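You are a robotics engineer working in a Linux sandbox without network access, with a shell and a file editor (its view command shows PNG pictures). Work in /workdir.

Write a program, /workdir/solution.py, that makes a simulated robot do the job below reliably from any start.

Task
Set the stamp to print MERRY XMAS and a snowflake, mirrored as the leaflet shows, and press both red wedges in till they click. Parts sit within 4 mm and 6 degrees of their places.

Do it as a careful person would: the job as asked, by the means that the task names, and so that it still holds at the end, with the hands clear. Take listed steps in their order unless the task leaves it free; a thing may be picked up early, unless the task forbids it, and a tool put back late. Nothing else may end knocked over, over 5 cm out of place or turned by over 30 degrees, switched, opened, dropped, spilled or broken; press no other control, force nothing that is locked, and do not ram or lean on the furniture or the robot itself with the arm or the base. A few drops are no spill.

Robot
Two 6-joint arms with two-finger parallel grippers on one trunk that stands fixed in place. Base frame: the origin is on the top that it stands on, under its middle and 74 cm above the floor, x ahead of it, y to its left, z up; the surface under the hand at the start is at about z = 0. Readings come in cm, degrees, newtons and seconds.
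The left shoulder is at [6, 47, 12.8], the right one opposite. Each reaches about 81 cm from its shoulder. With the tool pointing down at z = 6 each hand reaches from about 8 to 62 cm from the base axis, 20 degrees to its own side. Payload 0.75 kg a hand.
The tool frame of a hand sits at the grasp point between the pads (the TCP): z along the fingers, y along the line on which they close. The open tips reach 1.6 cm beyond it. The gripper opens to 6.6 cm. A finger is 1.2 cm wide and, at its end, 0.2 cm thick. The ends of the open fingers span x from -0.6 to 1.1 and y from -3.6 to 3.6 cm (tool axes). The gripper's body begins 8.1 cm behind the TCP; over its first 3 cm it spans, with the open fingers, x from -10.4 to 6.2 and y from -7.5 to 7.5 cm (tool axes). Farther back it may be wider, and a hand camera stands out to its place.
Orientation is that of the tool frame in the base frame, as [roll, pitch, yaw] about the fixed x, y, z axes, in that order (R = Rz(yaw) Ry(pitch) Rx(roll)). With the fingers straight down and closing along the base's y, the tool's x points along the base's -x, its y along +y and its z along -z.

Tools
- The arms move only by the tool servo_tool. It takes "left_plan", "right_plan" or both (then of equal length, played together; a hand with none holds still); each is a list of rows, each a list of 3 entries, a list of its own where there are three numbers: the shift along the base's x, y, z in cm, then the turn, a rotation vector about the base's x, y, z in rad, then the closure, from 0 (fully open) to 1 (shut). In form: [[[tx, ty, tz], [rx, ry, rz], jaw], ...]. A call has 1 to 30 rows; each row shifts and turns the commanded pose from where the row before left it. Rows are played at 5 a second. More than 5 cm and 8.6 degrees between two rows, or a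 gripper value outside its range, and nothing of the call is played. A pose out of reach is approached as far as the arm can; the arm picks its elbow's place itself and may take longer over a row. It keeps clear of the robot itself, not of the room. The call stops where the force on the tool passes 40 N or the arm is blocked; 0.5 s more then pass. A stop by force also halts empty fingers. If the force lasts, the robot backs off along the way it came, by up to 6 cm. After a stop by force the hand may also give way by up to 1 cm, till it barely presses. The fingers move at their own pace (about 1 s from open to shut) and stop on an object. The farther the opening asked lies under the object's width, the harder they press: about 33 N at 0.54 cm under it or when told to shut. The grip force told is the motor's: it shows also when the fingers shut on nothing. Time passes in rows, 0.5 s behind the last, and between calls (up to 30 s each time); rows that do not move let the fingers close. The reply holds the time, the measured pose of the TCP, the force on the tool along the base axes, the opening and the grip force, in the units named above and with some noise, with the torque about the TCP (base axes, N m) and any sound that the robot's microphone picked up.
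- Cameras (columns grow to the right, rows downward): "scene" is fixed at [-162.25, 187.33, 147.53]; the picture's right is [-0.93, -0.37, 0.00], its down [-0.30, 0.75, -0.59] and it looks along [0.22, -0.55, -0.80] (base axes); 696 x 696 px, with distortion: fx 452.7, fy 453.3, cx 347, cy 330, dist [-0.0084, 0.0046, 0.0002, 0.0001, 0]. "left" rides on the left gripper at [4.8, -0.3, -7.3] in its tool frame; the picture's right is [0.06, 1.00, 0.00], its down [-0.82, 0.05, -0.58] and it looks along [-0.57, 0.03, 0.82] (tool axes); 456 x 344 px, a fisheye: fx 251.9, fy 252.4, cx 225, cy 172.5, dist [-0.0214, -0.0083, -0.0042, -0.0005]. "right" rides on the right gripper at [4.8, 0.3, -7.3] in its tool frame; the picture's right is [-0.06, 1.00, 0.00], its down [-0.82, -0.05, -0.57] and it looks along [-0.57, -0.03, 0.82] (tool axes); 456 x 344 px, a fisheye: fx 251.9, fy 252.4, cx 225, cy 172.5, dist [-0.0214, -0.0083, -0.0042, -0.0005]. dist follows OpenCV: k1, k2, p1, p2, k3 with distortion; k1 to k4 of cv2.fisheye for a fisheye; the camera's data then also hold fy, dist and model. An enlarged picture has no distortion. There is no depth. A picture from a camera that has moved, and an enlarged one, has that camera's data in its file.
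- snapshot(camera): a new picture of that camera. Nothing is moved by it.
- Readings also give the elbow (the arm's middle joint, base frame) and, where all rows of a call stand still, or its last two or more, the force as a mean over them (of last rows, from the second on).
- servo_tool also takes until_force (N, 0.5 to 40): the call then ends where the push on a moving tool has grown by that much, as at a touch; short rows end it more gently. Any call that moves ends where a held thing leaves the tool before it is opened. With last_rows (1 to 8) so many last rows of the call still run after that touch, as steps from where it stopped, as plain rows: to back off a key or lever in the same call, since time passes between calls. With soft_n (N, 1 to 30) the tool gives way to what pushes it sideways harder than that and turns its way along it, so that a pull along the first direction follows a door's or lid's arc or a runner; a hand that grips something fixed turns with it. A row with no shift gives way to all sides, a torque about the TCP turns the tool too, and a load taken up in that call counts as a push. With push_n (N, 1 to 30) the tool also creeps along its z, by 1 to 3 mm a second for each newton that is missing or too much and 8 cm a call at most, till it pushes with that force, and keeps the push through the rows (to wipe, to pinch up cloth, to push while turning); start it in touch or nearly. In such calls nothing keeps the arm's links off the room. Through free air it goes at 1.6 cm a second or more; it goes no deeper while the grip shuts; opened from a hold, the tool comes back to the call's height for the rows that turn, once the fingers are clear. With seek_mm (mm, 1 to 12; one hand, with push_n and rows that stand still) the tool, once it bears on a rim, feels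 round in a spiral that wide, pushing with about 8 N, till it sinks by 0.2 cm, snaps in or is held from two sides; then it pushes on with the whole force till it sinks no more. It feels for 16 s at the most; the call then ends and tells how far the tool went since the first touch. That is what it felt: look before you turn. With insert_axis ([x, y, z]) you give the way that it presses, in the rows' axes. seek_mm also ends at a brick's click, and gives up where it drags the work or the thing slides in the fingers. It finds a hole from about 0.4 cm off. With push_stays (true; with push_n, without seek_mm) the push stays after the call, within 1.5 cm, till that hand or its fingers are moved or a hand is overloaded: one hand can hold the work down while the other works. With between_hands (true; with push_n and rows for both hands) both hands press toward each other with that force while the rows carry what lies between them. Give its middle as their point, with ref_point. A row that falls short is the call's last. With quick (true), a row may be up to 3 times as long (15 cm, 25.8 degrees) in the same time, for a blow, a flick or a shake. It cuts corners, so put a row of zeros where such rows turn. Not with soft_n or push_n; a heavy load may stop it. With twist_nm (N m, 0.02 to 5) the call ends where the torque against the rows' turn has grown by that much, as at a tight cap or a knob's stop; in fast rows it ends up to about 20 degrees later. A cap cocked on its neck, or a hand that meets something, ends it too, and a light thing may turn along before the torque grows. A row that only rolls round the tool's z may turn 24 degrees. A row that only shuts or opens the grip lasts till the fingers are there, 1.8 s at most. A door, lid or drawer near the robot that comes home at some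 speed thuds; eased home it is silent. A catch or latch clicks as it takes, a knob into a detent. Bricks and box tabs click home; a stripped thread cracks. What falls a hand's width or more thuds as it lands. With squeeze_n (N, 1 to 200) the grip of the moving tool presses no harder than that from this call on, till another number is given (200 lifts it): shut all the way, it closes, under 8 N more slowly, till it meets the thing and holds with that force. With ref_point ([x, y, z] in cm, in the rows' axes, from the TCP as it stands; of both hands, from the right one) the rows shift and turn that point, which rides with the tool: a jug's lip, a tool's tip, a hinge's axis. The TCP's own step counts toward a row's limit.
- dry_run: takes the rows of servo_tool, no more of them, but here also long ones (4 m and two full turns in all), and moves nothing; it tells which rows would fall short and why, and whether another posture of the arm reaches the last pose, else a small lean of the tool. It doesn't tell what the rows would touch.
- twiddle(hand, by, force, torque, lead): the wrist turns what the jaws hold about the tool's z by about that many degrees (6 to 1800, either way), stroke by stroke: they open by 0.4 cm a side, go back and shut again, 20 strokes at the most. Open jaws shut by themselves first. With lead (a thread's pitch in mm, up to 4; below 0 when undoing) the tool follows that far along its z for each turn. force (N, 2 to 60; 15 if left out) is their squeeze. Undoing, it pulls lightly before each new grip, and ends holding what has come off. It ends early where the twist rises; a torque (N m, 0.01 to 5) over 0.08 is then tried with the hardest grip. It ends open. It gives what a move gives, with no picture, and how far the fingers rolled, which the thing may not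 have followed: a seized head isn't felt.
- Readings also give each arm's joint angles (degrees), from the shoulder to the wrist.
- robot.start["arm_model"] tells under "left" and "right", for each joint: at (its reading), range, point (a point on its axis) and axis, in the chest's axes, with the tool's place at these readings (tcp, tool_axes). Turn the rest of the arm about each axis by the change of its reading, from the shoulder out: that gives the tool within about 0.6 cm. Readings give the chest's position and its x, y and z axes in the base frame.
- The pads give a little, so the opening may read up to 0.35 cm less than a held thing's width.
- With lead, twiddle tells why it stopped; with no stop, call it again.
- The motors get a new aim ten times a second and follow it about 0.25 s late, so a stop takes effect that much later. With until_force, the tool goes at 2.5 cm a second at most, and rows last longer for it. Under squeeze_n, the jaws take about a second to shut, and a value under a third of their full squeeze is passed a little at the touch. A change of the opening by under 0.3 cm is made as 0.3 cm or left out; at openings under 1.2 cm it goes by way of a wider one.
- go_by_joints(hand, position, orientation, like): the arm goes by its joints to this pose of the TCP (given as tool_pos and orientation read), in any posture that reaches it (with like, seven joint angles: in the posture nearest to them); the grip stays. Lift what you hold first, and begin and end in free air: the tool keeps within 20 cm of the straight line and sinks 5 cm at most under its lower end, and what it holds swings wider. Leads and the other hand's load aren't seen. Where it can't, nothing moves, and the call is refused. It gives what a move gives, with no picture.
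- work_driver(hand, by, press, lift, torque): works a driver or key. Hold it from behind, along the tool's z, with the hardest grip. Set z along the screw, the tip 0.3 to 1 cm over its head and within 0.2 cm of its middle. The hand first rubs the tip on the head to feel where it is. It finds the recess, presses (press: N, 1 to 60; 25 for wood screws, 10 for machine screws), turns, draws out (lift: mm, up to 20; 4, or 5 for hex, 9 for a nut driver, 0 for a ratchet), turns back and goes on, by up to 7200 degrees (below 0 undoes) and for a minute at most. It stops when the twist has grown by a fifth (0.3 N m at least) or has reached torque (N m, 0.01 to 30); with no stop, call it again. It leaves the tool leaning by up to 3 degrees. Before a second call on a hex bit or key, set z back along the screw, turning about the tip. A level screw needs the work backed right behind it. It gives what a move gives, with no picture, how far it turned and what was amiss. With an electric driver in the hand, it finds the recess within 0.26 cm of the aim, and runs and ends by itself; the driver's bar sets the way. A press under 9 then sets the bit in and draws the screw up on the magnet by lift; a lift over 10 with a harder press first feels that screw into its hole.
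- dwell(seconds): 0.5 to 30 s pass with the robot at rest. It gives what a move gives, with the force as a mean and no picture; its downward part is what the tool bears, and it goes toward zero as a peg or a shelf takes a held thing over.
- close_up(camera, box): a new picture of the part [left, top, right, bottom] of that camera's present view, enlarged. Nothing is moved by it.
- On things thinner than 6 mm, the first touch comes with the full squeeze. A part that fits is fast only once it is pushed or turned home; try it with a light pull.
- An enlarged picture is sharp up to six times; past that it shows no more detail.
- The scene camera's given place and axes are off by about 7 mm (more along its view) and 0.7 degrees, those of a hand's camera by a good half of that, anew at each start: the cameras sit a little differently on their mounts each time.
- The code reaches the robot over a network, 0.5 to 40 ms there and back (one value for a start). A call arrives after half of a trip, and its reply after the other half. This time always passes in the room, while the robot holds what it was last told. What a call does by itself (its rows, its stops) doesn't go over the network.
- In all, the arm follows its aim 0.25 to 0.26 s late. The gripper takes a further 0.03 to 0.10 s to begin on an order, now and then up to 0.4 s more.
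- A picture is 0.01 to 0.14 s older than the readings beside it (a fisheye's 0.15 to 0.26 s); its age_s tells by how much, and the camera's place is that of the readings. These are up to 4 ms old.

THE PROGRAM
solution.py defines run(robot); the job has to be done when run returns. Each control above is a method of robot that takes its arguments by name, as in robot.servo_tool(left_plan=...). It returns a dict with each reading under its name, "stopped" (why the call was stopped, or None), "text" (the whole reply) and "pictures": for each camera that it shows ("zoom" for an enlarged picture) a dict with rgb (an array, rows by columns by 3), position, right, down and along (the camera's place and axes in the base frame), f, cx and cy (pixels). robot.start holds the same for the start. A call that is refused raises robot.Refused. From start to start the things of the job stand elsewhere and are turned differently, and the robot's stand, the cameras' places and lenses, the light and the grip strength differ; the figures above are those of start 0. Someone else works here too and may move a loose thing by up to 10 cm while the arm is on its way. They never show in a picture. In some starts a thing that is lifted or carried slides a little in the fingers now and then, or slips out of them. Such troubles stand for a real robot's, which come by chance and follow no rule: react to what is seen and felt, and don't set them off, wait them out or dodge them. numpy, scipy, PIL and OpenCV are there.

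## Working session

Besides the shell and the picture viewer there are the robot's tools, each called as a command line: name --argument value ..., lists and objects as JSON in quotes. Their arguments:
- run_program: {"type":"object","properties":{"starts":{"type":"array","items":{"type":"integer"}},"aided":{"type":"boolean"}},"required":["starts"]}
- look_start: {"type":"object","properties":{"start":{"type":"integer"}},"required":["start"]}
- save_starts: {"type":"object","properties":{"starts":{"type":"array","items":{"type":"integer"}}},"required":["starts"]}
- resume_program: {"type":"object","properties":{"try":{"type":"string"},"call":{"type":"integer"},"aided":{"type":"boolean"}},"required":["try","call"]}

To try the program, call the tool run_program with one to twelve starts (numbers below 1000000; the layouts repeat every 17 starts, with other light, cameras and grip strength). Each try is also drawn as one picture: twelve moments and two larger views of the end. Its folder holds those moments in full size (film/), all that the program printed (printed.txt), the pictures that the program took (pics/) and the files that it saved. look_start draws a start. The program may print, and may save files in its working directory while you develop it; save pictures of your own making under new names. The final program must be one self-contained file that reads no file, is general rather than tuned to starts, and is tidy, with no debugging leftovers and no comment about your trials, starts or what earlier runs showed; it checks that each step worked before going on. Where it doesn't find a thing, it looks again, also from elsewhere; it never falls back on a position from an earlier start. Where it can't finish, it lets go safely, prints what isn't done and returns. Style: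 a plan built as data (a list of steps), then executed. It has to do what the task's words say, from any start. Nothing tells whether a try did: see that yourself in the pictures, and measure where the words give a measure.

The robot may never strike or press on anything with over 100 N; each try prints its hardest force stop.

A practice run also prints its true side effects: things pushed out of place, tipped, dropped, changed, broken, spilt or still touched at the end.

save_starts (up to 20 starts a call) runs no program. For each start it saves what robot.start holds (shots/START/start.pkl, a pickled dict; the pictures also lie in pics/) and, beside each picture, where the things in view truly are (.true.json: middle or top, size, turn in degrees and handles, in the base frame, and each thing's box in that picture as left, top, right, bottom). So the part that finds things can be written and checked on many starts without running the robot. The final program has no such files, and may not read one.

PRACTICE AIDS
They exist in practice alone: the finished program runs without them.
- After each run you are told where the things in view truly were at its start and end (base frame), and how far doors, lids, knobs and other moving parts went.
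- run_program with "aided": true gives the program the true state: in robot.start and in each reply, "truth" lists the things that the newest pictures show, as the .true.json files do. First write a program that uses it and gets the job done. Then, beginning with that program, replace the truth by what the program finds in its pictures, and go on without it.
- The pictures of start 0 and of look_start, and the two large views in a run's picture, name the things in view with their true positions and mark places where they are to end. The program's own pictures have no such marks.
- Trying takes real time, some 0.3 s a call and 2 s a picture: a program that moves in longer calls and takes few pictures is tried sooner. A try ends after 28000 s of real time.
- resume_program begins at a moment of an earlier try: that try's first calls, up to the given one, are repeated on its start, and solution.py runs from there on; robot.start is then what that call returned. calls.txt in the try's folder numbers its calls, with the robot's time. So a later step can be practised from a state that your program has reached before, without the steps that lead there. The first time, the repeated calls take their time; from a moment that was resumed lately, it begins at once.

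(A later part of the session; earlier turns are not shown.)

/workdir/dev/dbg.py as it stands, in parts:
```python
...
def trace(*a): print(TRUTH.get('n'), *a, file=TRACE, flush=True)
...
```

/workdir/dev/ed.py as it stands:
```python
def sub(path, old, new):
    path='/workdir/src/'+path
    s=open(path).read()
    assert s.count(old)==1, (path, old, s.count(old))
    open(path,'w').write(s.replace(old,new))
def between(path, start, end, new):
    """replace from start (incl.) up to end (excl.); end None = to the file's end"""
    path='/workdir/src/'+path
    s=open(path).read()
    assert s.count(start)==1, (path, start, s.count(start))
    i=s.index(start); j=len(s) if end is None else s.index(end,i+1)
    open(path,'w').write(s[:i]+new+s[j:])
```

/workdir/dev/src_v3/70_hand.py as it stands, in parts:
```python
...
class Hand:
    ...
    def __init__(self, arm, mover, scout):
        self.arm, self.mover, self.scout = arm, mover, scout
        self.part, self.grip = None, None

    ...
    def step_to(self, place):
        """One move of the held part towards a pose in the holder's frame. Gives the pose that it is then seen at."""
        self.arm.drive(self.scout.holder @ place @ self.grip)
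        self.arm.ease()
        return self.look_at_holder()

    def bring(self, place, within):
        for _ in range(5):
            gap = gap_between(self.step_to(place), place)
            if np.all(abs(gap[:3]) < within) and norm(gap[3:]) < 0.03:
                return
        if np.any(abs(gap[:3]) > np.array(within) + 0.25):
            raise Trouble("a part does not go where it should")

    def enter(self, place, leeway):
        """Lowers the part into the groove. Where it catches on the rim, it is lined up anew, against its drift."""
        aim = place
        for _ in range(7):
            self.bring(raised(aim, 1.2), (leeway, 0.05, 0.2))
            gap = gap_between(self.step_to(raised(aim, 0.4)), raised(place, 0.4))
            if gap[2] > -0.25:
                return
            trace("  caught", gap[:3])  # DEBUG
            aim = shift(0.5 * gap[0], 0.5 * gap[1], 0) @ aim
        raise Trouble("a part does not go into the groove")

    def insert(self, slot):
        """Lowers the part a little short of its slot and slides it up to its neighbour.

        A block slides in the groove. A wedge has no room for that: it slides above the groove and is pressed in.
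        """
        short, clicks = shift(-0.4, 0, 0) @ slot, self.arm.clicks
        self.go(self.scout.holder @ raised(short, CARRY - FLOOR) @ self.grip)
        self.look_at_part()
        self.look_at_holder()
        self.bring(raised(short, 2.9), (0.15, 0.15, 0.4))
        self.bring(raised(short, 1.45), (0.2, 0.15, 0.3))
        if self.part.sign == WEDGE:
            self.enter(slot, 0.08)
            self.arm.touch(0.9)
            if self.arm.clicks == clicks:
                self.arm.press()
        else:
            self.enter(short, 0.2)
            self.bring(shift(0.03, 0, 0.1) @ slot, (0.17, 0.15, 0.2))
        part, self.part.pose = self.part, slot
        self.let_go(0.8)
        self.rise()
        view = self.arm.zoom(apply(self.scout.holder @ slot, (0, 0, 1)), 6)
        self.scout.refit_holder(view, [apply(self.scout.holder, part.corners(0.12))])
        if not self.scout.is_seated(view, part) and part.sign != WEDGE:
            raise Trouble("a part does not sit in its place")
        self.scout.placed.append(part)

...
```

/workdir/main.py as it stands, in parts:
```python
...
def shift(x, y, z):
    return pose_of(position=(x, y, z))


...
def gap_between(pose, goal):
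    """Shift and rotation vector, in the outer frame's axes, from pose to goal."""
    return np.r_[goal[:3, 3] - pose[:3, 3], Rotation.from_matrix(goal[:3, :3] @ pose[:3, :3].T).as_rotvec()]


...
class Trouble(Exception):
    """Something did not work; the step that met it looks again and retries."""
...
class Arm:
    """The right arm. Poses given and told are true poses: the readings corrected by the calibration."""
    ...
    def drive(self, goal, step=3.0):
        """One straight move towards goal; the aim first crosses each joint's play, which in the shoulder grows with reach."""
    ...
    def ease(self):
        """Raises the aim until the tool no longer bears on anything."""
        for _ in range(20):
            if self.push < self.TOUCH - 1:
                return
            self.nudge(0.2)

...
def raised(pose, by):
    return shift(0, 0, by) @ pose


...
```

```bash
cd /workdir; cat src/60_scout.py src/65_grips.py
```

```text
# ---------------------------------------------------------------- what lies where

class Part:
    """A block or a wedge. Its frame lies under its middle when it stands upright. An unread block has no sign."""

    def __init__(self, sign, pose):
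        self.sign, self.pose = sign, pose
        self.known_top = sign in GLYPHS
        self.origin = self

    def at(self, pose):
        """The same part, thought of at another pose."""
        thought = copy(self)
        thought.pose = pose
        return thought

    @property
    def body_size(self):
        return np.array(WEDGE_SIZE if self.sign == WEDGE else BODY_SIZE)

    @property
    def size(self):
        return np.array(BLOCK_SIZE) if self.sign in GLYPHS else self.body_size

    @property
    def colour(self):
        return RED if self.sign == WEDGE else WOOD

    @property
    def centre(self):
        return apply(self.pose, (0, 0, self.size[2] / 2))

    @property
    def reversible(self):
        return self.sign not in GLYPHS or GLYPHS[self.sign].reversible

    def corners(self, margin=0.05):
        return box_corners(self.pose, self.size, margin)

    def solid(self):
        """What the part hides, with some to spare; its own sign stays in sight."""
        return box_corners(self.pose, self.body_size + (0.24, 0.24, 0))

    def edges(self, eye):
        if self.sign in GLYPHS and unit(eye - (0, 0, FACE_HEIGHT))[2] > 0.3:
            return block_edges(self.sign, eye)
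        return plain_box_edges(self.body_size, self.colour, eye)


def stance_of(part):
    """A level frame on the table under a resting part, along its edges, and the part's size in that frame."""
    flat = part.pose[:3, np.argmin(abs(part.pose[2, :3]))]
    frame = on_table(*part.centre[:2], np.degrees(np.arctan2(flat[1], flat[0])))
    return frame, abs(inv(frame) @ part.pose)[:3, :3].round() @ part.size


class Scout:
    """Keeps track of the holder and the parts. The poses of the parts in the holder are given in its frame."""

    TILES = [(x, y, 0) for x, ys in ((28, (-22, -37, -52)), (42, (-52, -37, -22, -7)), (28, (-7,)), (14, (-9, -22, -37)),
                                     (2, (-25,)), (15, (6,)), (30, (6,)), (42, (6, -66)), (28, (-66,)), (16, (-60,)))
             for y in ys]
    NEARBY = (0.25, 0.25, 0.08, 0.006, 0.006, 0.015)     # slack of a fit: the holder where it was last seen
    SEATED = (0.3, 0.1, 0.1, 0.03, 0.03, 0.03)           # slack of a fit: a part in its groove

    def __init__(self, arm, mover):
        self.arm, self.mover, self.reader = arm, mover, SignReader()
        self.holder, self.loose, self.placed, self.surveys = None, [], [], 0
        mover.boxes = self.boxes

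    def boxes(self, without=None):
        """(pose, size) of each thing on the table."""
        boxes = [(part.pose, part.size) for part in self.loose if part is not without]
        boxes += [(self.holder @ part.pose, part.size) for part in self.placed]
        return boxes + [(self.holder, HOLDER_SIZE)] * (self.holder is not None)

    def contents(self, without=None):
        return [part.solid() for part in self.placed if part is not without]

    def holder_solids(self, without=None):
        """The holder and the parts in it, as solids that hide what lies behind them."""
        return [apply(self.holder, solid) for solid in [box_corners(np.eye(4), HOLDER_SIZE), *self.contents(without)]]

    def search_holder(self, slack):
        last_seen = [] if self.holder is None else [self.holder[:3, 3]]
        for by, place in itertools.product((0, 90), last_seen + self.TILES):
            if self.mover.look_at(place, 34, self.arm.bearing(place) + by):
                fit = find_holder(self.arm.zoom(place, 13), place, 13, slack, self.contents())
                if fit:
                    self.holder = fit.pose
                    return
        raise Trouble("the holder is nowhere to be seen")

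    def calibrate(self):
        """Views the holder from all round to learn how the hand's true pose differs from its readings."""
        sightings = []
        for distance, by, lean in [(28, 0, 12), (24, 70, 24), (18, 140, 0), (26, 100, -10), (17, 0, 30), (26, -70, -4),
                                   (18, -140, 18), (15, -80, 6)]:
            centre = apply(self.holder, (0, 0, HOLDER_TOP))
            if self.mover.look_at(centre, distance, self.arm.bearing(centre) + by, lean):
                view = self.arm.zoom(centre, 9)
                fit = find_holder(view, centre, 10, LOOSE)
                if fit:
                    sightings.append((self.arm.joints, view.to_camera @ fit.pose))
                    misses = self.arm.calibrate(sightings)
                    self.holder = levelled(self.arm.camera @ sightings[-1][1])
        trace("cal", misses.round(2))  # DEBUG
        if len(sightings) < 5 or misses.max() > 0.4:
            raise Trouble("the views of the holder do not agree")

    def on_free_table(self, point):
        inside = np.all(abs(apply(inv(self.holder), point)[:2]) < (5.9, 4.3))
        return not inside and apply(inv(self.mover.leaflet), point)[0] < 0

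    def blocks_in(self, view, centre, half):
        blocks = []
        for _, sign, pose in self.reader.find(view, shift(*centre[:2], FACE_HEIGHT), half, least=0.7):
            part = Part(sign, pose)
            fit = best_fit(fit_pose(view, pose @ turn("z", by), part.edges, LEVEL, FINE)
                           for by in turns_alike(sign))
            part.pose = levelled(fit.pose)
            if fit.support > 0.5 and view.shows(part.corners()[1::2]).all():
                blocks.append(part)
        return blocks

    def parts_in(self, view, centre, half):
        parts = self.blocks_in(view, centre, half)
        parts += [Part(WEDGE, fit.pose) for fit in find_boxes(view, centre, half, WEDGE_SIZE, RED)]
        parts += [Part(None, fit.pose) for fit in find_boxes(view, centre, half, BODY_SIZE, WOOD)]
        return [part for part in parts if self.on_free_table(part.centre)]

    def survey(self, held):
        """Lists the loose parts anew, each time from another side, until none is missing."""
        found, by = [], (0, 60, -60)[self.surveys % 3]
        self.surveys += 1
        for tile in self.TILES:
            if not Counter(SIGNS) - Counter(part.sign for part in found + self.placed + held):
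                break
            if self.mover.look_at(tile, 34, self.arm.bearing(tile) + by):
                seen, found = found + self.parts_in(self.arm.zoom(tile, 12), tile, 11), []
                for part in sorted(seen, key=lambda part: part.sign is None):
                    if all(norm(part.centre - known.centre) > 1.3 for known in found):
                        found.append(part)
        self.loose = found
        trace("survey", "".join(sorted(str(part.sign)[0] for part in found)))  # DEBUG

    def find_ribs(self, view, wedge):
        poses = [wedge.pose @ turned_about_middle(WEDGE_SIZE, turn("x", angle)) for angle in (0, 90, 180, 270)]
        contrasts = [rib_contrast(view, pose) or 0 for pose in poses]
        wedge.pose, wedge.known_top = poses[np.argmax(contrasts)], max(contrasts) > 0.011
        trace("  ribs", np.round(contrasts, 3), wedge.pose[:3, 2])  # DEBUG

    def find_sign(self, view, block):
        """Reads the sign on whichever side of a lying block faces the camera."""
        frame, size = stance_of(block)
        for quarter in range(4):
            face = frame @ turn("z", 90 * quarter) @ shift(size[quarter % 2] / 2 + 0.15, 0, size[2] / 2) @ turn("y", 90)
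            if unit(apply(inv(face), view.eye))[2] < 0.35:
                continue
            for _, sign, pose in self.reader.find(view, face, 0.5):
                edges = partial(block_edges, sign)
                fit = best_fit(fit_pose(view, pose @ turn("z", by), edges, (0.3, 0.3, 0.3, 0.05, 0.05, 0.1), (0.2, *FINE))
                               for by in turns_alike(sign))
                trace("  side", sign, round(fit.support, 2), fit.found, fit.pose[:3, 2])  # DEBUG
                if fit.support > 0.6:
                    block.sign, block.pose, block.known_top = sign, fit.pose, True

    def examine(self, part):
        """Looks at a part from above and from its sides until its top shows, and turns its frame to suit."""
        heading = yaw_of(stance_of(part)[0])
        for by, lean in ((0, 18), (0, -12), (90, -12), (180, -12), (270, -12)):
            if part.known_top or not self.mover.look_at(part.centre, 15, heading + by, lean):
                continue
            view = self.arm.zoom(part.centre, 2.8)
            upright = [] if part.sign == WEDGE else self.blocks_in(view, part.centre, 1.2)
            if upright:
                part.sign, part.pose, part.known_top = upright[0].sign, upright[0].pose, True
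                return
            fits = find_boxes(view, part.centre, 1.5, part.body_size, part.colour)
            if not fits:
                raise Trouble("a part is not where it was")
            part.sign, part.pose = WEDGE if part.sign == WEDGE else None, fits[0].pose
            (self.find_ribs if part.sign == WEDGE else self.find_sign)(view, part)

    def stamp_edges(self, eye):
        """The edges of the holder, and some of those of the signs in it."""
        signs = [moved_edges(part.pose, GLYPHS[part.sign].edges(apply(inv(part.pose), eye))[::4])
                 for part in self.placed if part.sign in GLYPHS]
        return np.vstack([holder_edges(eye), *signs])

    def refit_holder(self, view, solids=()):
        fit = fit_pose(view, self.holder, self.stamp_edges, self.NEARBY, COARSE, [*solids, *self.holder_solids()[1:]])
        trace("     h", round(fit.support, 2), fit.found, fit.spread[:3].round(3), gap_between(self.holder, fit.pose)[:3])  # DEBUG
        if fit.support < 0.5 or fit.found < 25:
            raise Trouble("the holder is not where it was")
        self.holder = fit.pose

    def is_seated(self, view, part):
        """Whether the picture shows this part at its place in the holder."""
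        fit = fit_pose(view, self.holder @ part.pose, part.edges, self.SEATED, (0.3, *FINE), self.holder_solids(part))
        gap = gap_between(part.pose, inv(self.holder) @ fit.pose)
        trace("  seated", part.sign, round(fit.support, 2), fit.found, gap[:3], np.degrees(gap[3:]).round(1))  # DEBUG
        return fit.support > 0.45 and np.all(abs(gap[:3]) < (0.4, 0.25, 0.35)) and norm(gap[3:]) < 0.1


# ---------------------------------------------------------------- choosing grips

PINCH = np.array([0.42, 0, 1.15])       # the middle of the pads' ends, in the tool's axes
CARRY = 4.2                             # how high a carried part's underside goes
SPARE = 1.1                             # how much wider than a part the fingers open to take it


def raised(pose, by):
    return shift(0, 0, by) @ pose


def pinch_pose(tips, heading, lean, aside=0.0):
    """The tool's pose over a frame's origin, with the lowest corner of the fingertips at the height tips."""
    height = tips + 0.45 * np.cos(np.radians(lean)) + 0.55 * abs(np.sin(np.radians(lean)))
    return shift(aside, 0, height) @ hand_down(heading, lean) @ shift(*-PINCH)


def grounded(pose, size):
    """A box with this turn, resting on the table over the origin."""
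    corners = box_corners(pose, size, -0.03)
    return shift(*-corners.mean(0)[:2], -corners[:, 2].min()) @ pose


def width_in(grip, part):
    return abs(grip[:3, 1]).round() @ part.size


def pinched(grip, part):
    """The grip once the closing pads have squared the part up and brought it midway between them."""
    held, middle = inv(grip), np.array([0, 0, part.size[2] / 2])
    across = held[:3, :3] @ held[1, :3].round()
    square = Rotation.align_vectors([[0, 1, 0]], [across])[0].as_matrix()
    return inv(pose_of(square @ held[:3, :3], apply(held, middle) * [1, 0, 1]) @ shift(*-middle))


class Grips:
    """Finds grips, as the tool's pose in a part's frame, that serve both where it is taken and where it is set down."""

    FINGERS = np.array([(x, y, 1.6 - up) for up in np.arange(0, 5, 0.7)
                        for x in np.linspace(-0.15 - 0.17 * up, 0.95 + 0.26 * up, 4) for y in (0, 0.25 + 0.4 * up)])

    def __init__(self, mover, scout):
        self.mover, self.scout = mover, scout

    def serves(self, part, grip):
        """Whether the hand can take or release a loose part at its pose with this grip."""
        tool = part.pose @ grip
        finger = self.FINGERS + [0, (width_in(grip, part) + SPARE) / 2, 0]
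        points = apply(tool, np.vstack([finger, finger * [1, -1, 1]]))
        return (all(distance_to_box(points, *box).min() > 0.25 for box in self.scout.boxes(without=part.origin))
                and self.mover.admits(tool, raised(tool, CARRY)))

    def fits_slot(self, grip, slot, holder, spare=0.6):
        """Whether a part held with this grip can be set in the slot, the fingers beside the row and over the holder."""
        tips = apply(slot @ grip, self.FINGERS[self.FINGERS[:, 2] > 1.5])
        return (abs(grip[1, 1]) > 0.95 and grip[2, 2] < -0.85 and tips[:, 2].min() > HOLDER_TOP + 0.03
                and self.mover.admits(holder @ slot @ grip, holder @ shift(-0.5, 0, CARRY) @ slot @ grip, spare=spare))

    def slot_grips(self, slot, holder):
        grips = [pinch_pose(1.32, heading, lean, aside=-0.2) for lean in (0, -8, 8, -16, 16) for heading in (0, 180)]
        return [grip for grip in grips if self.fits_slot(grip, slot, holder)]

    def first_serving(self, grips, part):
        """(pose, grip) with the first of these grips that serves; a reversible part may count as turned end for end."""
        poses = [part.pose] + [part.pose @ turn("z", 180)] * part.reversible
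        return next(((pose, grip) for grip in grips for pose in poses if self.serves(part.at(pose), grip)), None)

    def access_to(self, holder):
        """How many grips there are for the corner slot that has the fewest."""
        return min(len(self.slot_grips(shift(x, y, FLOOR), holder)) for x in (FIRST_X, WEDGE_X) for y in ROW_Y)

    def for_shifting(self, home):
        """(grip, pose) to put the holder a little beside home, where its slots are easier to reach, if there is a need."""
        holder = levelled(self.scout.holder)
        access = self.access_to(holder)
        if access >= 3:
            return None
        poses = [shift(3.8 * np.cos(way), 3.8 * np.sin(way), 0) @ home @ turn("z", by)
                 for by in (0, -18, 18) for way in np.radians(range(0, 360, 30))]
        poses = [pose for pose in poses
                 if all(distance_to_box(part.centre, pose, HOLDER_SIZE) > 2.5 for part in self.scout.loose)]
        grips = [pinch_pose(0.85, heading, lean, aside) for lean in (0, -12, 12) for aside in (0, -2, 2) for heading in (0, 180)]
        ranked = sorted(((self.access_to(pose), pose) for pose in poses), key=lambda choice: -choice[0])
        return next(((grip, pose) for better, pose in ranked if better > access for grip in grips
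                     if self.mover.admits(holder @ raised(grip, CARRY), holder @ grip, pose @ grip, pose @ raised(grip, CARRY))), None)

    def spots(self, part):
        """Free places on the table that the arm reaches with ease, the nearest first."""
        spots = [np.array([x, y, 0.0]) for x in range(18, 42, 3) for y in range(-52, -12, 3)]
        spots = [spot for spot in spots if 24 < norm(spot - [6, -47, 0]) < 42
                 and all(distance_to_box(spot, *box) > 5 for box in self.scout.boxes(without=part.origin))]
        return sorted(spots, key=lambda spot: norm(spot - part.centre))

    def destination(self, part, grip, pose, suits=bool):
        """This pose (over the origin) at the first spot and turn that the grip serves and that suits."""
        for spot, by in itertools.product(self.spots(part)[:24:2], sorted(range(-180, 180, 30), key=abs)):
            moved = part.at(on_table(*spot[:2], by) @ pose)
            if self.serves(moved, grip) and suits(moved):
                return moved.pose
        return None

    def for_moving(self, part, suits):
        """(grip, pose) to take a part from above and set it down, on the same side, where it suits better."""
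        frame, size = stance_of(part)
        over_origin = shift(*-frame[:3, 3]) @ part.pose
        for lean, heading in itertools.product((0, -8, 8, -16, 16, -24, 24), (0, 180, 90, 270)):
            grip = inv(part.pose) @ frame @ pinch_pose(max(size[2] - 1.3, 0.4), heading, lean)
            pose = self.destination(part, grip, over_origin, suits) if self.serves(part, grip) else None
            if pose is not None:
                return grip, pose
        return None

    def turning_grips(self, part):
        """(grip, pose over the origin after the turn): the hand leans to the part's top, then over to the other side."""
        frame, size = stance_of(part)
        top = part.pose[:3, 2] if abs(part.pose[2, 2]) < 0.5 else part.pose[:3, 0]
        frame = on_table(*part.centre[:2], np.degrees(np.arctan2(top[1], top[0])))
        for heading, lean in ((0, 36), (180, -44)):
            grip = inv(part.pose) @ frame @ pinch_pose(max(size[2] / 2 - 0.55, 0.25), heading, lean, aside=0.15)
            if self.serves(part, grip):
                turned = pose_of(frame[:3, :3]) @ turn("y", -80) @ inv(frame) @ part.pose
                yield grip, grounded(turned, part.size)

    def for_turning(self, part):
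        for grip, turned in self.turning_grips(part):
            pose = self.destination(part, grip, turned)
            if pose is not None:
                return grip, pose
        return None

    def for_resting(self, part, grip):
        """A pose on the table for a held part, on the side that is lowest now."""
        lowest = np.argmax(abs(part.pose[2, :3]))
        down = part.pose[:3, lowest] * -np.sign(part.pose[2, lowest])
        level = pose_of(Rotation.align_vectors([[0, 0, -1]], [down])[0].as_matrix()) @ part.pose
        return self.destination(part, grip, grounded(level, part.size))

    def for_pressing(self, slot):
        """The pose of the shut fingers just over a wedge, in the holder's frame."""
        poses = (slot @ pinch_pose(WEDGE_SIZE[2] + 0.5, heading, lean, aside=-0.15)
                 for lean in (0, -8, 8) for heading in (0, 180))
        return next((pose for pose in poses
                     if self.mover.admits(self.scout.holder @ pose, self.scout.holder @ raised(pose, 3))), None)
```

```bash
cd /workdir; cat src/20_view.py src/30_models.py
```

```text
# ---------------------------------------------------------------- pictures

class Lens:
    """The optics that took a picture."""

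    def __init__(self, picture):
        self.f = picture["f"]
        self.scale = np.array([self.f, picture.get("fy", self.f)])
        self.centre = np.array([picture["cx"], picture["cy"]])
        self.size = np.array(picture["rgb"].shape[1::-1])
        self.dist = picture["dist"] if picture.get("model") == "fisheye" else None

    def project(self, points):
        """Pixels of points given in the camera's frame."""
        if self.dist is None:
            flat = points[..., :2] / np.maximum(points[..., 2:], 1e-3)
        else:
            radius = norm(points[..., :2], axis=-1, keepdims=True) + 1e-9
            angle = np.minimum(np.arctan2(radius, points[..., 2:]), 1.35)
            flat = points[..., :2] / radius * angle * (1 + sum(k * angle ** (2 * i + 2) for i, k in enumerate(self.dist)))
        return flat * self.scale + self.centre


class View:
    """One picture of the hand camera, its colours balanced on the table. Places are given in the base frame."""

    def __init__(self, picture, balance, camera, fingers):
        self.lens, self.camera, self.fingers = Lens(picture), camera, fingers
        self.eye, self.to_camera = camera[:3, 3], inv(camera)
        self.rgb = cv2.GaussianBlur(picture["rgb"].astype(np.float32), (0, 0), 0.7) * np.float32(balance)

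    def project(self, points):
        return self.lens.project(apply(self.to_camera, points))

    def per_cm(self, points):
        return self.lens.f / np.median(norm(points - self.eye, axis=-1))

    def shows(self, points, solids=(), margin=5):
        """Which points are in the picture, and hidden neither by the fingers nor by these convex solids."""
        pixels = self.project(points)
        shown = np.all((pixels > margin) & (pixels < self.lens.size - 1 - margin), -1)
        for corners in (*self.fingers, *solids):
            planes = ConvexHull(corners).equations
            rate = (points - self.eye) @ planes[:, :3].T + 1e-12
            share = -(planes[:, :3] @ self.eye + planes[:, 3]) / rate
            shown &= np.where(rate < 0, share, 0).max(-1) >= np.where(rate > 0, share, 1).min(-1)
        return shown

    def sample(self, pixels):
        maps = np.float32(pixels).reshape(len(pixels), -1, 2)
        return cv2.remap(self.rgb, maps, None, cv2.INTER_LINEAR).reshape(pixels.shape[:-1] + (3,))

    def plan_view(self, frame, half, per_cm):
        """The picture redrawn on the x-y plane of a frame, rows along y, and the place of each of its pixels."""
        ticks = np.arange(-round(half * per_cm), round(half * per_cm) + 1) / per_cm
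        x, y = np.meshgrid(ticks, ticks)
        points = apply(frame, np.stack([x, y, 0 * x], -1))
        return self.sample(self.project(points)), points


def table_balance(picture):
    """Colour gains that make the table a neutral mid grey."""
    rgb = picture["rgb"][5:110, 60:-60].reshape(-1, 3).astype(float)
    return 110 / np.median(rgb, 0)


def is_red(rgb):
    return (rgb[..., 0] > 1.75 * rgb[..., 1] + 6) & (rgb[..., 1] < 1.35 * rgb[..., 2] + 8)


def is_wood(rgb):
    """The colours of a block: its wooden body and its salmon pad."""
    return (rgb[..., 0] > 1.38 * rgb[..., 2] + 4) & ~is_red(rgb)


def is_grey(rgb):
    return (rgb[..., 1] > 42) & (abs(rgb[..., 0] - rgb[..., 2]) < 0.2 * rgb[..., 1] + 3)


# An edge is sought in one mix of the colours, which falls on leaving the known side of the edge.
# Edges of the holder's grey top may rise or fall; there the first one from the inside counts.
GREY, RED, PAD, WOOD = range(4)
EDGE_MIX = np.array([[0.3, 0.4, 0.3], [1, -0.5, -0.5], [1, 0, 0], [1, 0, -1]])
EDGE_STRENGTH = np.array([2.0, 2.0, 3.5, 1.5])


def edge_table(points, tangents, outward, kind):
    """Edge samples as rows: point, tangent, direction out of the known side, kind."""
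    points = np.asarray(points, float)
    rest = [np.broadcast_to(a, points.shape) for a in (tangents, outward)]
    return np.c_[points, rest[0], rest[1], np.full(len(points), kind)]


def moved_edges(pose, edges):
    return np.c_[apply(pose, edges[:, :3]), edges[:, 3:6] @ pose[:3, :3].T, edges[:, 6:9] @ pose[:3, :3].T, edges[:, 9]]


def find_edges(view, pose, edges, reach):
    """Where the picture shows each edge sample: pixel, normal, and whether it was found."""
    points = apply(pose, edges[:, :3])
    pixels, per_cm = view.project(points), view.per_cm(points)
    tangent = unit(view.project(apply(pose, edges[:, :3] + 0.01 * edges[:, 3:6])) - pixels)
    normal = tangent[:, ::-1] * [-1, 1]
    outward = view.project(apply(pose, edges[:, :3] + 0.01 * edges[:, 6:9])) - pixels
    normal *= np.sign((normal * outward).sum(1))[:, None]
    span = max(2.0, round(reach * per_cm))
    across = np.arange(-span - 3, span + 3.1, 0.5)
    along = np.linspace(-1, 1, 5) * np.clip(0.04 * per_cm, 1, 3)
    profile = view.sample(pixels[:, None, None] + normal[:, None, None] * across[:, None, None]
                          + tangent[:, None, None] * along[:, None]).mean(2)
    kind = edges[:, 9].astype(int)
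    fall = -gaussian_filter1d((profile * EDGE_MIX[kind][:, None]).sum(2), 1.5, axis=1, order=1, mode="nearest") * 2
    fall[kind == GREY] = abs(fall[kind == GREY])
    inner = fall[:, 5:-5]
    peaks = (inner >= fall[:, 4:-6]) & (inner > fall[:, 6:-4]) & (inner > EDGE_STRENGTH[kind][:, None])
    strength = np.where(peaks, inner, 0)
    first = (strength > 0.3 * strength.max(1, keepdims=True)).argmax(1)
    best = np.where(kind == GREY, first, strength.argmax(1)) + 5
    rows = np.arange(len(edges))
    before, peak, after = (fall[rows, best + i] for i in (-1, 0, 1))
    offset = across[best] + 0.25 * (before - after) / np.minimum(before - 2 * peak + after, -1e-6)
    inside, outside = profile[rows, best - 5], profile[rows, best + 5]
    warmth_falls = outside[:, 0] - outside[:, 2] < 0.6 * (inside[:, 0] - inside[:, 2])
    colour_fits = np.choose(kind, [is_grey(inside) & ~is_wood(outside), is_red(inside),
                                   inside[:, 0] > np.maximum(1.25 * inside[:, 2], 1.5 * outside[:, 0]),
                                   is_wood(inside) & warmth_falls])
    return pixels + normal * offset[:, None], normal, peaks.any(1) & colour_fits


Fit = namedtuple("Fit", "pose spread support found")
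NUDGE = 1e-4
NUDGES = [small_move(NUDGE * step) for step in np.eye(6)]


def fit_pose(view, guess, edges_from, slack, reaches, solids=()):
    """Fits a model's pose to the edges in a picture.

    edges_from(eye) gives the model's edges as seen from a point of its frame; slack holds the standard deviations
    (cm, rad) of the guess in its own axes. The result tells the pose, its standard deviations, and the share and
    the number of the edge samples in sight that were found.
    """
    pose, failed = guess, Fit(guess, np.array(slack), 0.0, 0)
    prior = np.diag(1 / np.asarray(slack, float) ** 2)
    for reach in reaches:
        edges = edges_from(apply(inv(pose), view.eye))
        edges = edges[view.shows(apply(pose, edges[:, :3]), solids)]
        if len(edges) < 8:
            return failed
        found, normal, good = find_edges(view, pose, edges, reach)
        points, found, normal = edges[good, :3], found[good], normal[good]
        if len(points) < 8:
            return failed
        per_cm = view.per_cm(apply(pose, points))
        scale = max(reach / 4, 0.5 / per_cm)

        def misses(trial):
            return ((view.project(apply(trial, points)) - found) * normal).sum(1) / per_cm

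        for _ in range(3):
            miss = misses(pose)
            slope = np.stack([(misses(pose @ nudge) - miss) / NUDGE for nudge in NUDGES], 1)
            weight = 1 / (1 + (miss / scale) ** 2) ** 2 / (0.02 ** 2 + (1 / per_cm) ** 2)
            information = slope.T @ (slope * weight[:, None]) + prior
            pose = pose @ small_move(-np.linalg.solve(information, slope.T @ (weight * miss)
                                                      + prior @ move_of(inv(guess) @ pose)))
    close = (abs(misses(pose)) < 0.02 + 0.8 / per_cm).sum()
    return Fit(pose, np.sqrt(np.diag(inv(information))), close / len(edges), close)


def best_fit(fits):
    return max(fits, key=lambda fit: fit.support * fit.found)


# ---------------------------------------------------------------- shapes of the parts

GRAZING = 0.17


def rectangle_edges(x0, x1, y0, y1, z, kind, known_inside=True, spacing=0.3):
    corners = np.array([[x0, y0, z], [x1, y0, z], [x1, y1, z], [x0, y1, z]], float)
    sides = []
    for start, end in zip(corners, np.roll(corners, -1, 0)):
        length, tangent = norm(end - start), unit(end - start)
        inset = min(0.45, 0.3 * length) if length > 3 else 0.15
        at = np.linspace(inset, length - inset, max(int(length / spacing), 9 if length > 1 else 2))
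        outward = np.cross(tangent, [0, 0, 1]) * (1 if known_inside else -1)
        sides.append(edge_table(start + at[:, None] * tangent, tangent, outward, kind))
    return np.vstack(sides)


def box_outline(half, radius, centre, eye, kind):
    """The outline of a box with rounded edges as seen from eye. A red face shows no colour at a grazing angle."""
    core, eye = np.array(half) - radius, eye - centre
    beyond = core + GRAZING * norm(eye) * (kind == RED)
    sides = []
    for axis, sign_a, sign_b in itertools.product(range(3), (1, -1), (1, -1)):
        a, b = (axis + 1) % 3, (axis + 2) % 3
        if (sign_a * eye[a] > beyond[a]) != (sign_b * eye[b] > beyond[b]):
            points = np.zeros((12, 3))
            points[:, axis] = np.linspace(-0.85, 0.85, 12) * core[axis]
            points[:, a], points[:, b] = sign_a * core[a], sign_b * core[b]
            outward = unit(np.cross(np.eye(3)[axis], points[0] - eye))
            outward *= np.sign(outward @ points[0])
            sides.append(edge_table(points + radius * outward + centre, np.eye(3)[axis], outward, kind))
    return np.vstack(sides)


def box_corners(pose, size, margin=0.0):
    """The corners of a box whose frame lies under its middle."""
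    signs = np.array(list(itertools.product((-1, 1), repeat=3)))
    return apply(pose, signs * (np.array(size) / 2 + margin) + [0, 0, size[2] / 2])


def snowflake_lines():
    lines = []
    for angle in np.radians(90 + 60 * np.arange(6)):
        def heading(by):
            return np.array([np.cos(angle + by), np.sin(angle + by)])
        lines.append([(0, 0), 0.635 * heading(0)])
        for root, length in ((0.253, 0.19), (0.43, 0.138)):
            fork = root * heading(0)
            lines.append([fork + length * heading(0.8), fork, fork + length * heading(-0.8)])
    return lines


class Glyph:
    """The raised, mirrored sign on a block, drawn in round-ended strokes."""

    def __init__(self, lines, half_width=0.124, reversible=False):
        self.strokes = np.array([pair for line in lines for pair in zip(line, line[1:])], float)
        self.half_width, self.reversible = half_width, reversible
        points, normals = [], []
        for start, end in self.strokes:
            tangent = unit(end - start)
            side = tangent[::-1] * [-1, 1]
            rim = [(start + at * tangent, sign * side)
                   for at in np.arange(0.04, norm(end - start), 0.09) for sign in (1, -1)]
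            rim += [(tip, sign * tangent * np.cos(a) + side * np.sin(a))
                    for tip, sign in ((start, -1), (end, 1)) for a in (-0.8, 0, 0.8)]
            points += [point + half_width * normal for point, normal in rim]
            normals += [normal for _, normal in rim]
        points, normals = np.array(points), np.array(normals)
        free = self.distance(points + 0.09 * normals) > 0.08
        self.rim, self.normals = points[free], normals[free]

    def distance(self, points):
        start, run = self.strokes[:, 0], self.strokes[:, 1] - self.strokes[:, 0]
        share = np.clip(((points[:, None] - start) * run).sum(2) / (run * run).sum(1), 0, 1)
        return norm(points[:, None] - start - share[..., None] * run, axis=2).min(1) - self.half_width

    def edges(self, eye):
        """The sign's outline against the pad: the foot of the walls that face the eye, the top of the others."""
        facing = ((eye[:2] - self.rim) * self.normals).sum(1) > 0
        points = np.c_[self.rim, np.where(facing, PAD_TOP, BLOCK_SIZE[2])]
        normals = np.c_[self.normals, np.zeros(len(points))]
        beside = points + 0.06 * normals
        sight = (eye - beside) / (eye - beside)[:, 2:]
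        backdrop = beside - sight * (beside[:, 2:] - PAD_TOP)
        clear = np.all(abs(backdrop[:, :2]) < PAD_HALF, 1)
        for height in np.linspace(0, BLOCK_SIZE[2] - PAD_TOP, 3):
            clear &= self.distance((backdrop + height * sight)[:, :2]) > 0.03
        return edge_table(points, np.cross(normals, [0, 0, 1]), -normals, PAD)[clear]


GLYPHS = {
    "M": Glyph([[(-0.5, -0.69), (-0.5, 0.69), (0, -0.2), (0.5, 0.69), (0.5, -0.69)]]),
    "E": Glyph([[(-0.395, 0.69), (0.395, 0.69), (0.395, -0.69), (-0.395, -0.69)], [(0.395, 0), (-0.245, 0)]]),
    "R": Glyph([[(0.395, -0.69), (0.395, 0.69), (-0.18, 0.69), (-0.395, 0.48), (-0.395, 0.185), (-0.18, -0.025),
                 (0.395, -0.025)], [(-0.05, -0.025), (-0.435, -0.69)]]),
    "Y": Glyph([[(-0.495, 0.69), (0, 0), (0.495, 0.69)], [(0, 0), (0, -0.69)]]),
    "X": Glyph([[(-0.445, -0.69), (0.445, 0.69)], [(-0.445, 0.69), (0.445, -0.69)]], reversible=True),
    "A": Glyph([[(-0.5, -0.69), (0, 0.69), (0.5, -0.69)], [(-0.345, -0.255), (0.345, -0.255)]]),
    "S": Glyph([[(-0.385, 0.5), (-0.19, 0.69), (0.19, 0.69), (0.385, 0.5), (0.385, 0.275), (0.27, 0.125), (-0.27, -0.125),
                 (-0.385, -0.275), (-0.385, -0.5), (-0.19, -0.69), (0.19, -0.69), (0.385, -0.5)]], reversible=True),
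    "*": Glyph(snowflake_lines(), half_width=0.045, reversible=True),
}


def turns_alike(sign):
    """The turns of a block at which its sign looks the same though its body does not."""
    return (0, 60, 120) if sign == "*" else (0,)


def block_edges(sign, eye):
    """A block's edges in its own frame: origin under its middle, the sign upright along y."""
    half = np.array([*BLOCK_SIZE[:2], BODY_TOP]) / 2
    body = box_outline(half, 0.06, np.array([0, 0, half[2]]), eye, WOOD)
    pad = rectangle_edges(-PAD_HALF[0], PAD_HALF[0], -PAD_HALF[1], PAD_HALF[1], PAD_TOP, WOOD)
    sight = eye - pad[:, :3]
    overhangs = -(sight * pad[:, 6:9]).sum(1) > 0.4 * sight[:, 2]
    return np.vstack([GLYPHS[sign].edges(eye), body[body[:, 2] < BODY_TOP - 0.15], pad[overhangs]])


def plain_box_edges(size, kind, eye):
    half = np.array(size) / 2
    return box_outline(half, 0.13 if kind == RED else 0.06, np.array([0, 0, half[2]]), eye, kind)


HOLDER_EDGES = np.vstack(
    [rectangle_edges(-5.907, 5.907, -4.305, 4.305, HOLDER_TOP, GREY, spacing=0.45),
     rectangle_edges(-5.657, -5.257, -3.3, 3.3, HOLDER_TOP, RED)]
    + [rectangle_edges(-4.93, 4.93, y - 1.185, y + 1.185, HOLDER_TOP, GREY, known_inside=False) for y in ROW_Y])
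PAD_EDGES = np.vstack([edge_table([(-3.456, y + d, FLOOR) for d in np.linspace(-0.7, 0.7, 8)], (0, 1, 0), (1, 0, 0), RED)
                       for y in ROW_Y])


def holder_edges(eye):
    """The holder's edges in its own frame: origin under its middle, the red bar towards -x."""
    points = PAD_EDGES[:, :3]
    at_top = points + (eye - points) * (HOLDER_TOP - FLOOR) / (eye[2] - FLOOR)
    in_sight = (at_top[:, 0] > -4.6) & (abs(abs(at_top[:, 1]) - ROW_Y[0]) < 0.95)
    return np.vstack([HOLDER_EDGES, PAD_EDGES[in_sight]])
```

```bash
cd /workdir; cat src/35_find.py; cat dev/build.sh dev/dbg.py dev/ck.py dev/ed.py; ls runs | tail -12
```

```text
# ---------------------------------------------------------------- finding things in a picture

PLAN_SCALE = 12                                        # pixels per cm of a picture redrawn from above
LOOSE = (2, 2, 2, 0.1, 0.1, 0.1)                       # slack of a fit: nothing known
LEVEL = (0.4, 0.4, 0.15, 0.01, 0.01, 0.15)             # slack of a fit: resting on the table
FINE, COARSE = (0.12, 0.07, 0.05), (0.4, 0.25, 0.12, 0.06)


def peaks_of(scores, places, least, spacing):
    """Indices of the best scores, no two of them nearer than spacing."""
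    left, peaks = np.flatnonzero(scores > least), []
    while len(left):
        peaks.append(left[scores[left].argmax()])
        left = left[norm(places[left] - places[peaks[-1]], axis=1) > spacing]
    return peaks


def find_holder(view, centre, half, slack, contents=()):
    """Looks for the red bar and fits the holder, with these solids in it, beside it. Gives the best fit, or None."""
    image, places = view.plan_view(shift(*centre[:2], HOLDER_TOP), half, PLAN_SCALE)
    red = is_red(image).astype(np.float32)
    x, y = np.mgrid[-45:46, -45:46][::-1] / PLAN_SCALE
    yaws, scores = np.arange(0, 360, 4), []
    for yaw in np.radians(yaws):
        across, along = x * np.cos(yaw) + y * np.sin(yaw), abs(y * np.cos(yaw) - x * np.sin(yaw))
        bar = (abs(across) < 0.17) & (along < 3.2)
        beside = ((across < -0.35) & (across > -0.7) | (abs(across) < 0.3) & (along > 3.45)) & (along < 3.75)
        scores.append(cv2.filter2D(red, -1, np.float32(bar / bar.sum() - beside / beside.sum())).ravel())
    scores, places, fits = np.array(scores), places.reshape(-1, 3), []
    for peak in peaks_of(scores.max(0), places, 0.4, 4)[:2]:
        for yaw in yaws[scores[:, peak].argmax()] + np.array([0, 180]):
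            guess = on_table(*places[peak, :2], yaw)
            sight = unit(apply(inv(guess), view.eye))
            for by, nearer in itertools.product((-3, 0, 3), (-slack[2] / 2, 0, slack[2] / 2)):
                pose = guess @ shift(*(nearer * sight)) @ turn("z", by) @ shift(5.457, 0, 0)
                fits.append(fit_pose(view, pose, holder_edges, slack, COARSE, [apply(pose, solid) for solid in contents]))
    fits = [fit for fit in fits if fit.support > 0.6 and fit.found > 70 and tilt_of(fit.pose) < 15]
    return best_fit(fits) if fits else None


class SignReader:
    """Finds the faces of blocks by correlating the picture with each sign at each turn."""

    RADIUS, YAWS = 14, np.arange(0, 360, 7.5)

    def __init__(self):
        y, x = np.mgrid[-self.RADIUS:self.RADIUS + 1, -self.RADIUS:self.RADIUS + 1].reshape(2, -1) / PLAN_SCALE
        grids = [np.c_[x * np.cos(a) + y * np.sin(a), y * np.cos(a) - x * np.sin(a)] for a in np.radians(self.YAWS)]
        self.masks = np.float32([np.all(abs(grid) < np.array(PAD_HALF) - 0.03, 1) for grid in grids])
        patterns = np.float32([[np.tanh((glyph.distance(grid) - 0.02) / 0.07) for grid in grids]
                               for glyph in GLYPHS.values()]) * self.masks
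        patterns -= self.masks * (patterns.sum(2) / self.masks.sum(1))[..., None]
        self.patterns = unit(patterns)

    def find(self, view, frame, half, least=0.6):
        """(score, sign, pose) of each block whose face lies near the middle of the frame's x-y plane."""
        image, places = view.plan_view(frame, half + self.RADIUS / PLAN_SCALE, PLAN_SCALE)
        inner = np.s_[self.RADIUS:-self.RADIUS, self.RADIUS:-self.RADIUS]
        share = cv2.blur(is_wood(image).astype(np.float32), (19, 19))[inner]
        rows, columns = np.nonzero((share > 0.25) & (share < 0.93))
        if not len(rows):
            return []
        windows = sliding_window_view(image[..., 0] - 0.5 * image[..., 2], (2 * self.RADIUS + 1,) * 2)
        patches, places = windows[rows, columns].reshape(len(rows), -1), places[inner][rows, columns]
        variance = patches ** 2 @ self.masks.T - (patches @ self.masks.T) ** 2 / self.masks.sum(1)
        scores = np.stack([patches @ patterns.T / np.sqrt(np.maximum(variance, 0) + 25 * self.masks.sum(1))
                           for patterns in self.patterns], 1)
        blocks = []
        for peak in peaks_of(scores.max((1, 2)), places, least, 1.35):
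            sign, yaw = np.unravel_index(scores[peak].argmax(), scores[peak].shape)
            pose = pose_of(frame[:3, :3], places[peak]) @ turn("z", self.YAWS[yaw]) @ shift(0, 0, -FACE_HEIGHT)
            blocks.append((scores[peak].max(), list(GLYPHS)[sign], pose))
        return blocks


def find_leaflet(view):
    """A frame on the line where the leaflet stands on the table, x pointing away from the robot, or None."""
    image, places = view.plan_view(shift(55, -25, 0), 24, 4)
    paper = (image[..., 0] > 135) & (image[..., 0] > image[..., 2] + 5) & ~is_wood(image) & ~is_red(image)
    paper &= view.shows(places)
    rows = np.flatnonzero(paper.any(1))
    front = places[rows, paper[rows].argmax(1)]
    if len(front) < 30:
        return None
    lines = [on_table(x, y, yaw) for x, y, _ in front[::3] for yaw in range(-30, 31)]
    votes = [(abs(apply(inv(line), front)[:, 0]) < 0.35).sum() for line in lines]
    return lines[np.argmax(votes)] if max(votes) >= 30 else None


def level_slack(pose):
    """LEVEL in the axes of a thing that lies on any of its sides."""
    return np.sqrt(np.reshape(LEVEL, (2, 3)) ** 2 @ pose[:3, :3] ** 2).ravel()


def turned_about_middle(size, rotation):
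    return shift(0, 0, size[2] / 2) @ rotation @ shift(0, 0, -size[2] / 2)


def outline_of(points):
    hull = cv2.convexHull(np.float32(points[:, :2]))
    moments = cv2.moments(hull)
    return hull, moments["m00"], np.array([moments["m10"], moments["m01"]]) / (moments["m00"] + 1e-9)


def find_boxes(view, centre, half, size, kind):
    """Fits of the plain boxes of this size and colour that lie on the table, on whichever side."""
    image, places = view.plan_view(shift(*centre[:2], 1), half + 2, PLAN_SCALE)
    coloured = np.uint8(is_red(image) if kind == RED else is_wood(image))
    count, labels = cv2.connectedComponents(cv2.morphologyEx(coloured, cv2.MORPH_OPEN, np.ones((3, 3))))
    fits = []
    for label in range(1, count):
        outline, area, middle = outline_of(places[labels == label])
        if not 2 < area < 12 or abs(middle - centre[:2]).max() > half:
            continue
        if not view.shows(np.c_[outline[:, 0], np.ones(len(outline))], margin=8).all():
            continue
        trials = []
        for rest in (np.eye(4), turn("y", 90), turn("x", 90)):
            height = abs(rest[2, :3]) @ size
            guesses = []
            for yaw in range(0, 180, 6):
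                pose = on_table(*middle, yaw) @ shift(0, 0, height / 2) @ rest @ shift(0, 0, -size[2] / 2)
                corners = box_corners(pose, size, -0.06)
                model, model_area, model_middle = outline_of(
                    view.eye + (corners - view.eye) * (1 - view.eye[2]) / (corners[:, 2:] - view.eye[2]))
                shared = cv2.intersectConvexConvex(outline, np.float32(model + middle - model_middle))[0]
                guesses.append((shared / (area + model_area - shared), shift(*(middle - model_middle), 0) @ pose))
            overlap, guess = max(guesses, key=lambda guess: guess[0])
            if overlap > 0.75:
                trials.append(fit_pose(view, guess, partial(plain_box_edges, size, kind), level_slack(guess), (0.2, *FINE)))
        trials = [fit for fit in trials if fit.support > 0.6 and fit.found > 30]
        fits += [max(trials, key=lambda fit: fit.support)] if trials else []
    return fits


def rib_contrast(view, pose):
    """How strongly the three ribs show on the top of a wedge at this pose; None where that face is not in sight."""
    x, y = np.meshgrid(np.linspace(-0.45, 0.45, 19), np.linspace(-0.74, 0.74, 75))
    points = apply(pose, np.stack([x, y, 0 * x + WEDGE_SIZE[2] + 0.035], -1))
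    if unit(view.eye - points[37, 9]) @ pose[:3, 2] < -0.12 or not view.shows(points).all():
        return None
    thirds = view.sample(view.project(points)).mean(1).reshape(3, 25, 3)
    thirds = detrend(thirds, axis=1) / thirds[..., 0].mean()
    alike = min(np.mean(a * b) for a, b in itertools.combinations(thirds, 2))
    return np.sqrt(max(alike, 0))


#!/bin/bash
# build.sh [exp.py] : dev build;  build.sh final : clean build
cd /workdir
cat src/*.py > main.py
if [ "$1" = final ]; then grep -v '# DEBUG$' main.py > solution.py
elif [ -n "$1" ]; then (cat main.py; echo; echo "job_run = dev_run = run"; cat dev/dbg.py $1) > solution.py
else (cat main.py; echo; echo "dev_run = run"; cat dev/dbg.py) > solution.py; fi
python3 -m py_compile solution.py && wc -l main.py


# ======== dev harness
import pickle, time
np.set_printoptions(precision=2, suppress=True, linewidth=200)
LOG = dict(views=[], drives=[], calls=[])
TRUTH = {'n': 0}
class Proxy:
    def __init__(s, robot):
        s.r = robot; s.start = robot.start; s.Refused = robot.Refused; s.n = 0; s.note(robot.start)
    def note(s, rep):
        if rep.get('truth'): TRUTH['now'] = rep['truth']; TRUTH.setdefault('first', rep['truth'])
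        if 'time_s' in rep: TRUTH['t'] = rep['time_s']
    def __getattr__(s, name):
        def call(**k):
            rep = getattr(s.r, name)(**k); s.n += 1; TRUTH['n'] = s.n; s.note(rep)
            LOG['calls'].append((s.n, name, k, {a: b for a, b in rep.items() if a != 'pictures'}))
            return rep
        return call
JOB = []
_job_init = Job.__init__
def job_init(s, robot): _job_init(s, robot); JOB.append(s)
Job.__init__ = job_init
def state_now():
    if not JOB: return None
    j = JOB[-1]; P = lambda p: p and (p.sign, p.pose, p.known_top)
    return dict(held=P(j.hand.part), grip=j.hand.grip, holder=j.scout.holder, placed=[P(p) for p in j.scout.placed], loose=[P(p) for p in j.scout.loose], offsets=j.arm.offsets, mount=j.arm.mount, leaflet=j.mover.leaflet)
_view_of = Arm.view_of
def view_of(s, pic):
    v = _view_of(s, pic)
    import traceback
    who = [f.name for f in traceback.extract_stack()[-6:-2]]
    LOG['views'].append(dict(n=TRUTH.get('n'), pic=pic, balance=s.balance, camera=v.camera, fingers=v.fingers, pose=s.pose, joints=s.joints, width=s.width, truth=TRUTH.get('now'), who=who, state=state_now()))
    return v
Arm.view_of = view_of
_drive = Arm.drive
def drive(s, goal, *a, **k):
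    q0, play, target = s.joints, s.play, s.aim_for(goal); r = _drive(s, goal, *a, **k)
    LOG['drives'].append((TRUTH.get('n'), q0, target, s.joints, play, gap_between(s.forward(s.joints), s.forward(target)), k, r))
    return r
Arm.drive = drive
def truth_of(name): return [t for t in TRUTH['now'] if name in t['name']]
def run(robot):
    try: dev_run(Proxy(robot))
    finally:
        print('time', TRUTH.get('t'), 'calls', TRUTH.get('n'), 'pics', len(LOG['views']), 'cpu', round(time.process_time()))
        pickle.dump(LOG, open('log.pkl', 'wb'))
TRACE = open('trace.txt', 'w')
def trace(*a): print(TRUTH.get('n'), *a, file=TRACE, flush=True)
_print = print
def print(*a, **k):
    _print(*a, **k)
    if 'file' not in k: _print(*a, file=TRACE, flush=True)
"""ck.py RUN : judge each try of a run from its log (aided) and list troubles"""
import sys,glob,re; sys.path.insert(0,'/workdir/dev')
from lg import *
for d in sorted(glob.glob(f'/workdir/runs/{sys.argv[1]}_start*'),key=lambda d:int(d.split('start')[1])):
    t=open(d+'/trace.txt').read(); n=int(d.split('start')[1])
    print(n,n%17,'OK ' if 'set and locked' in t else 'BAD', re.findall(r'time \S+ calls \d+',t), 'caught',t.count('caught'),'slid',t.count('slid?'),'moves',t.count('move to'),'presses',t.count(' press '),'troubles',t.count('While'))
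def sub(path, old, new):
    path='/workdir/src/'+path
    s=open(path).read()
    assert s.count(old)==1, (path, old, s.count(old))
    open(path,'w').write(s.replace(old,new))
def between(path, start, end, new):
    """replace from start (incl.) up to end (excl.); end None = to the file's end"""
    path='/workdir/src/'+path
    s=open(path).read()
    assert s.count(start)==1, (path, start, s.count(start))
    i=s.index(start); j=len(s) if end is None else s.index(end,i+1)
    open(path,'w').write(s[:i]+new+s[j:])
017_start15
017_start6
018_start6
019_start6
020_start1
020_start3
020_start4
020_start5
020_start6
020_start7
020_start8
020_start9
```

```bash
cd /workdir; cat > /tmp/e.py <<'EOF'
import sys; sys.path.insert(0,'/workdir/dev')
from ed import *
between('70_hand.py','    def enter(self','    def insert(self','''    def enter(self, place, leeway):
        """Lowers the part into the groove. Where it catches on the rim, it is lined up anew, against its drift."""
        drift = np.zeros(2)
        for _ in range(7):
            self.bring(shift(*-drift, 1.2) @ place, (leeway, 0.05, 0.2))
            for _ in range(2):
                gap = gap_between(self.step_to(shift(*-drift, 0.4) @ place), raised(place, 0.4))
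                if gap[2] > -0.25:
                    return
                if self.bore:
                    break
            trace("  caught", gap[:3])  # DEBUG
            drift = np.clip(drift - 0.5 * gap[:2], -0.12, 0.12)
        raise Trouble("a part does not go into the groove")

''')
sub('70_hand.py','''        self.arm.drive(self.scout.holder @ place @ self.grip)
        self.arm.ease()
''','''        self.arm.drive(self.scout.holder @ place @ self.grip)
        self.bore = self.arm.push > Arm.TOUCH
        self.arm.ease()
''')
sub('70_hand.py','self.part, self.grip = None, None','self.part, self.grip, self.bore = None, None, False')
EOF
python3 /tmp/e.py; dev/build.sh
```

```text
1614 main.py
```

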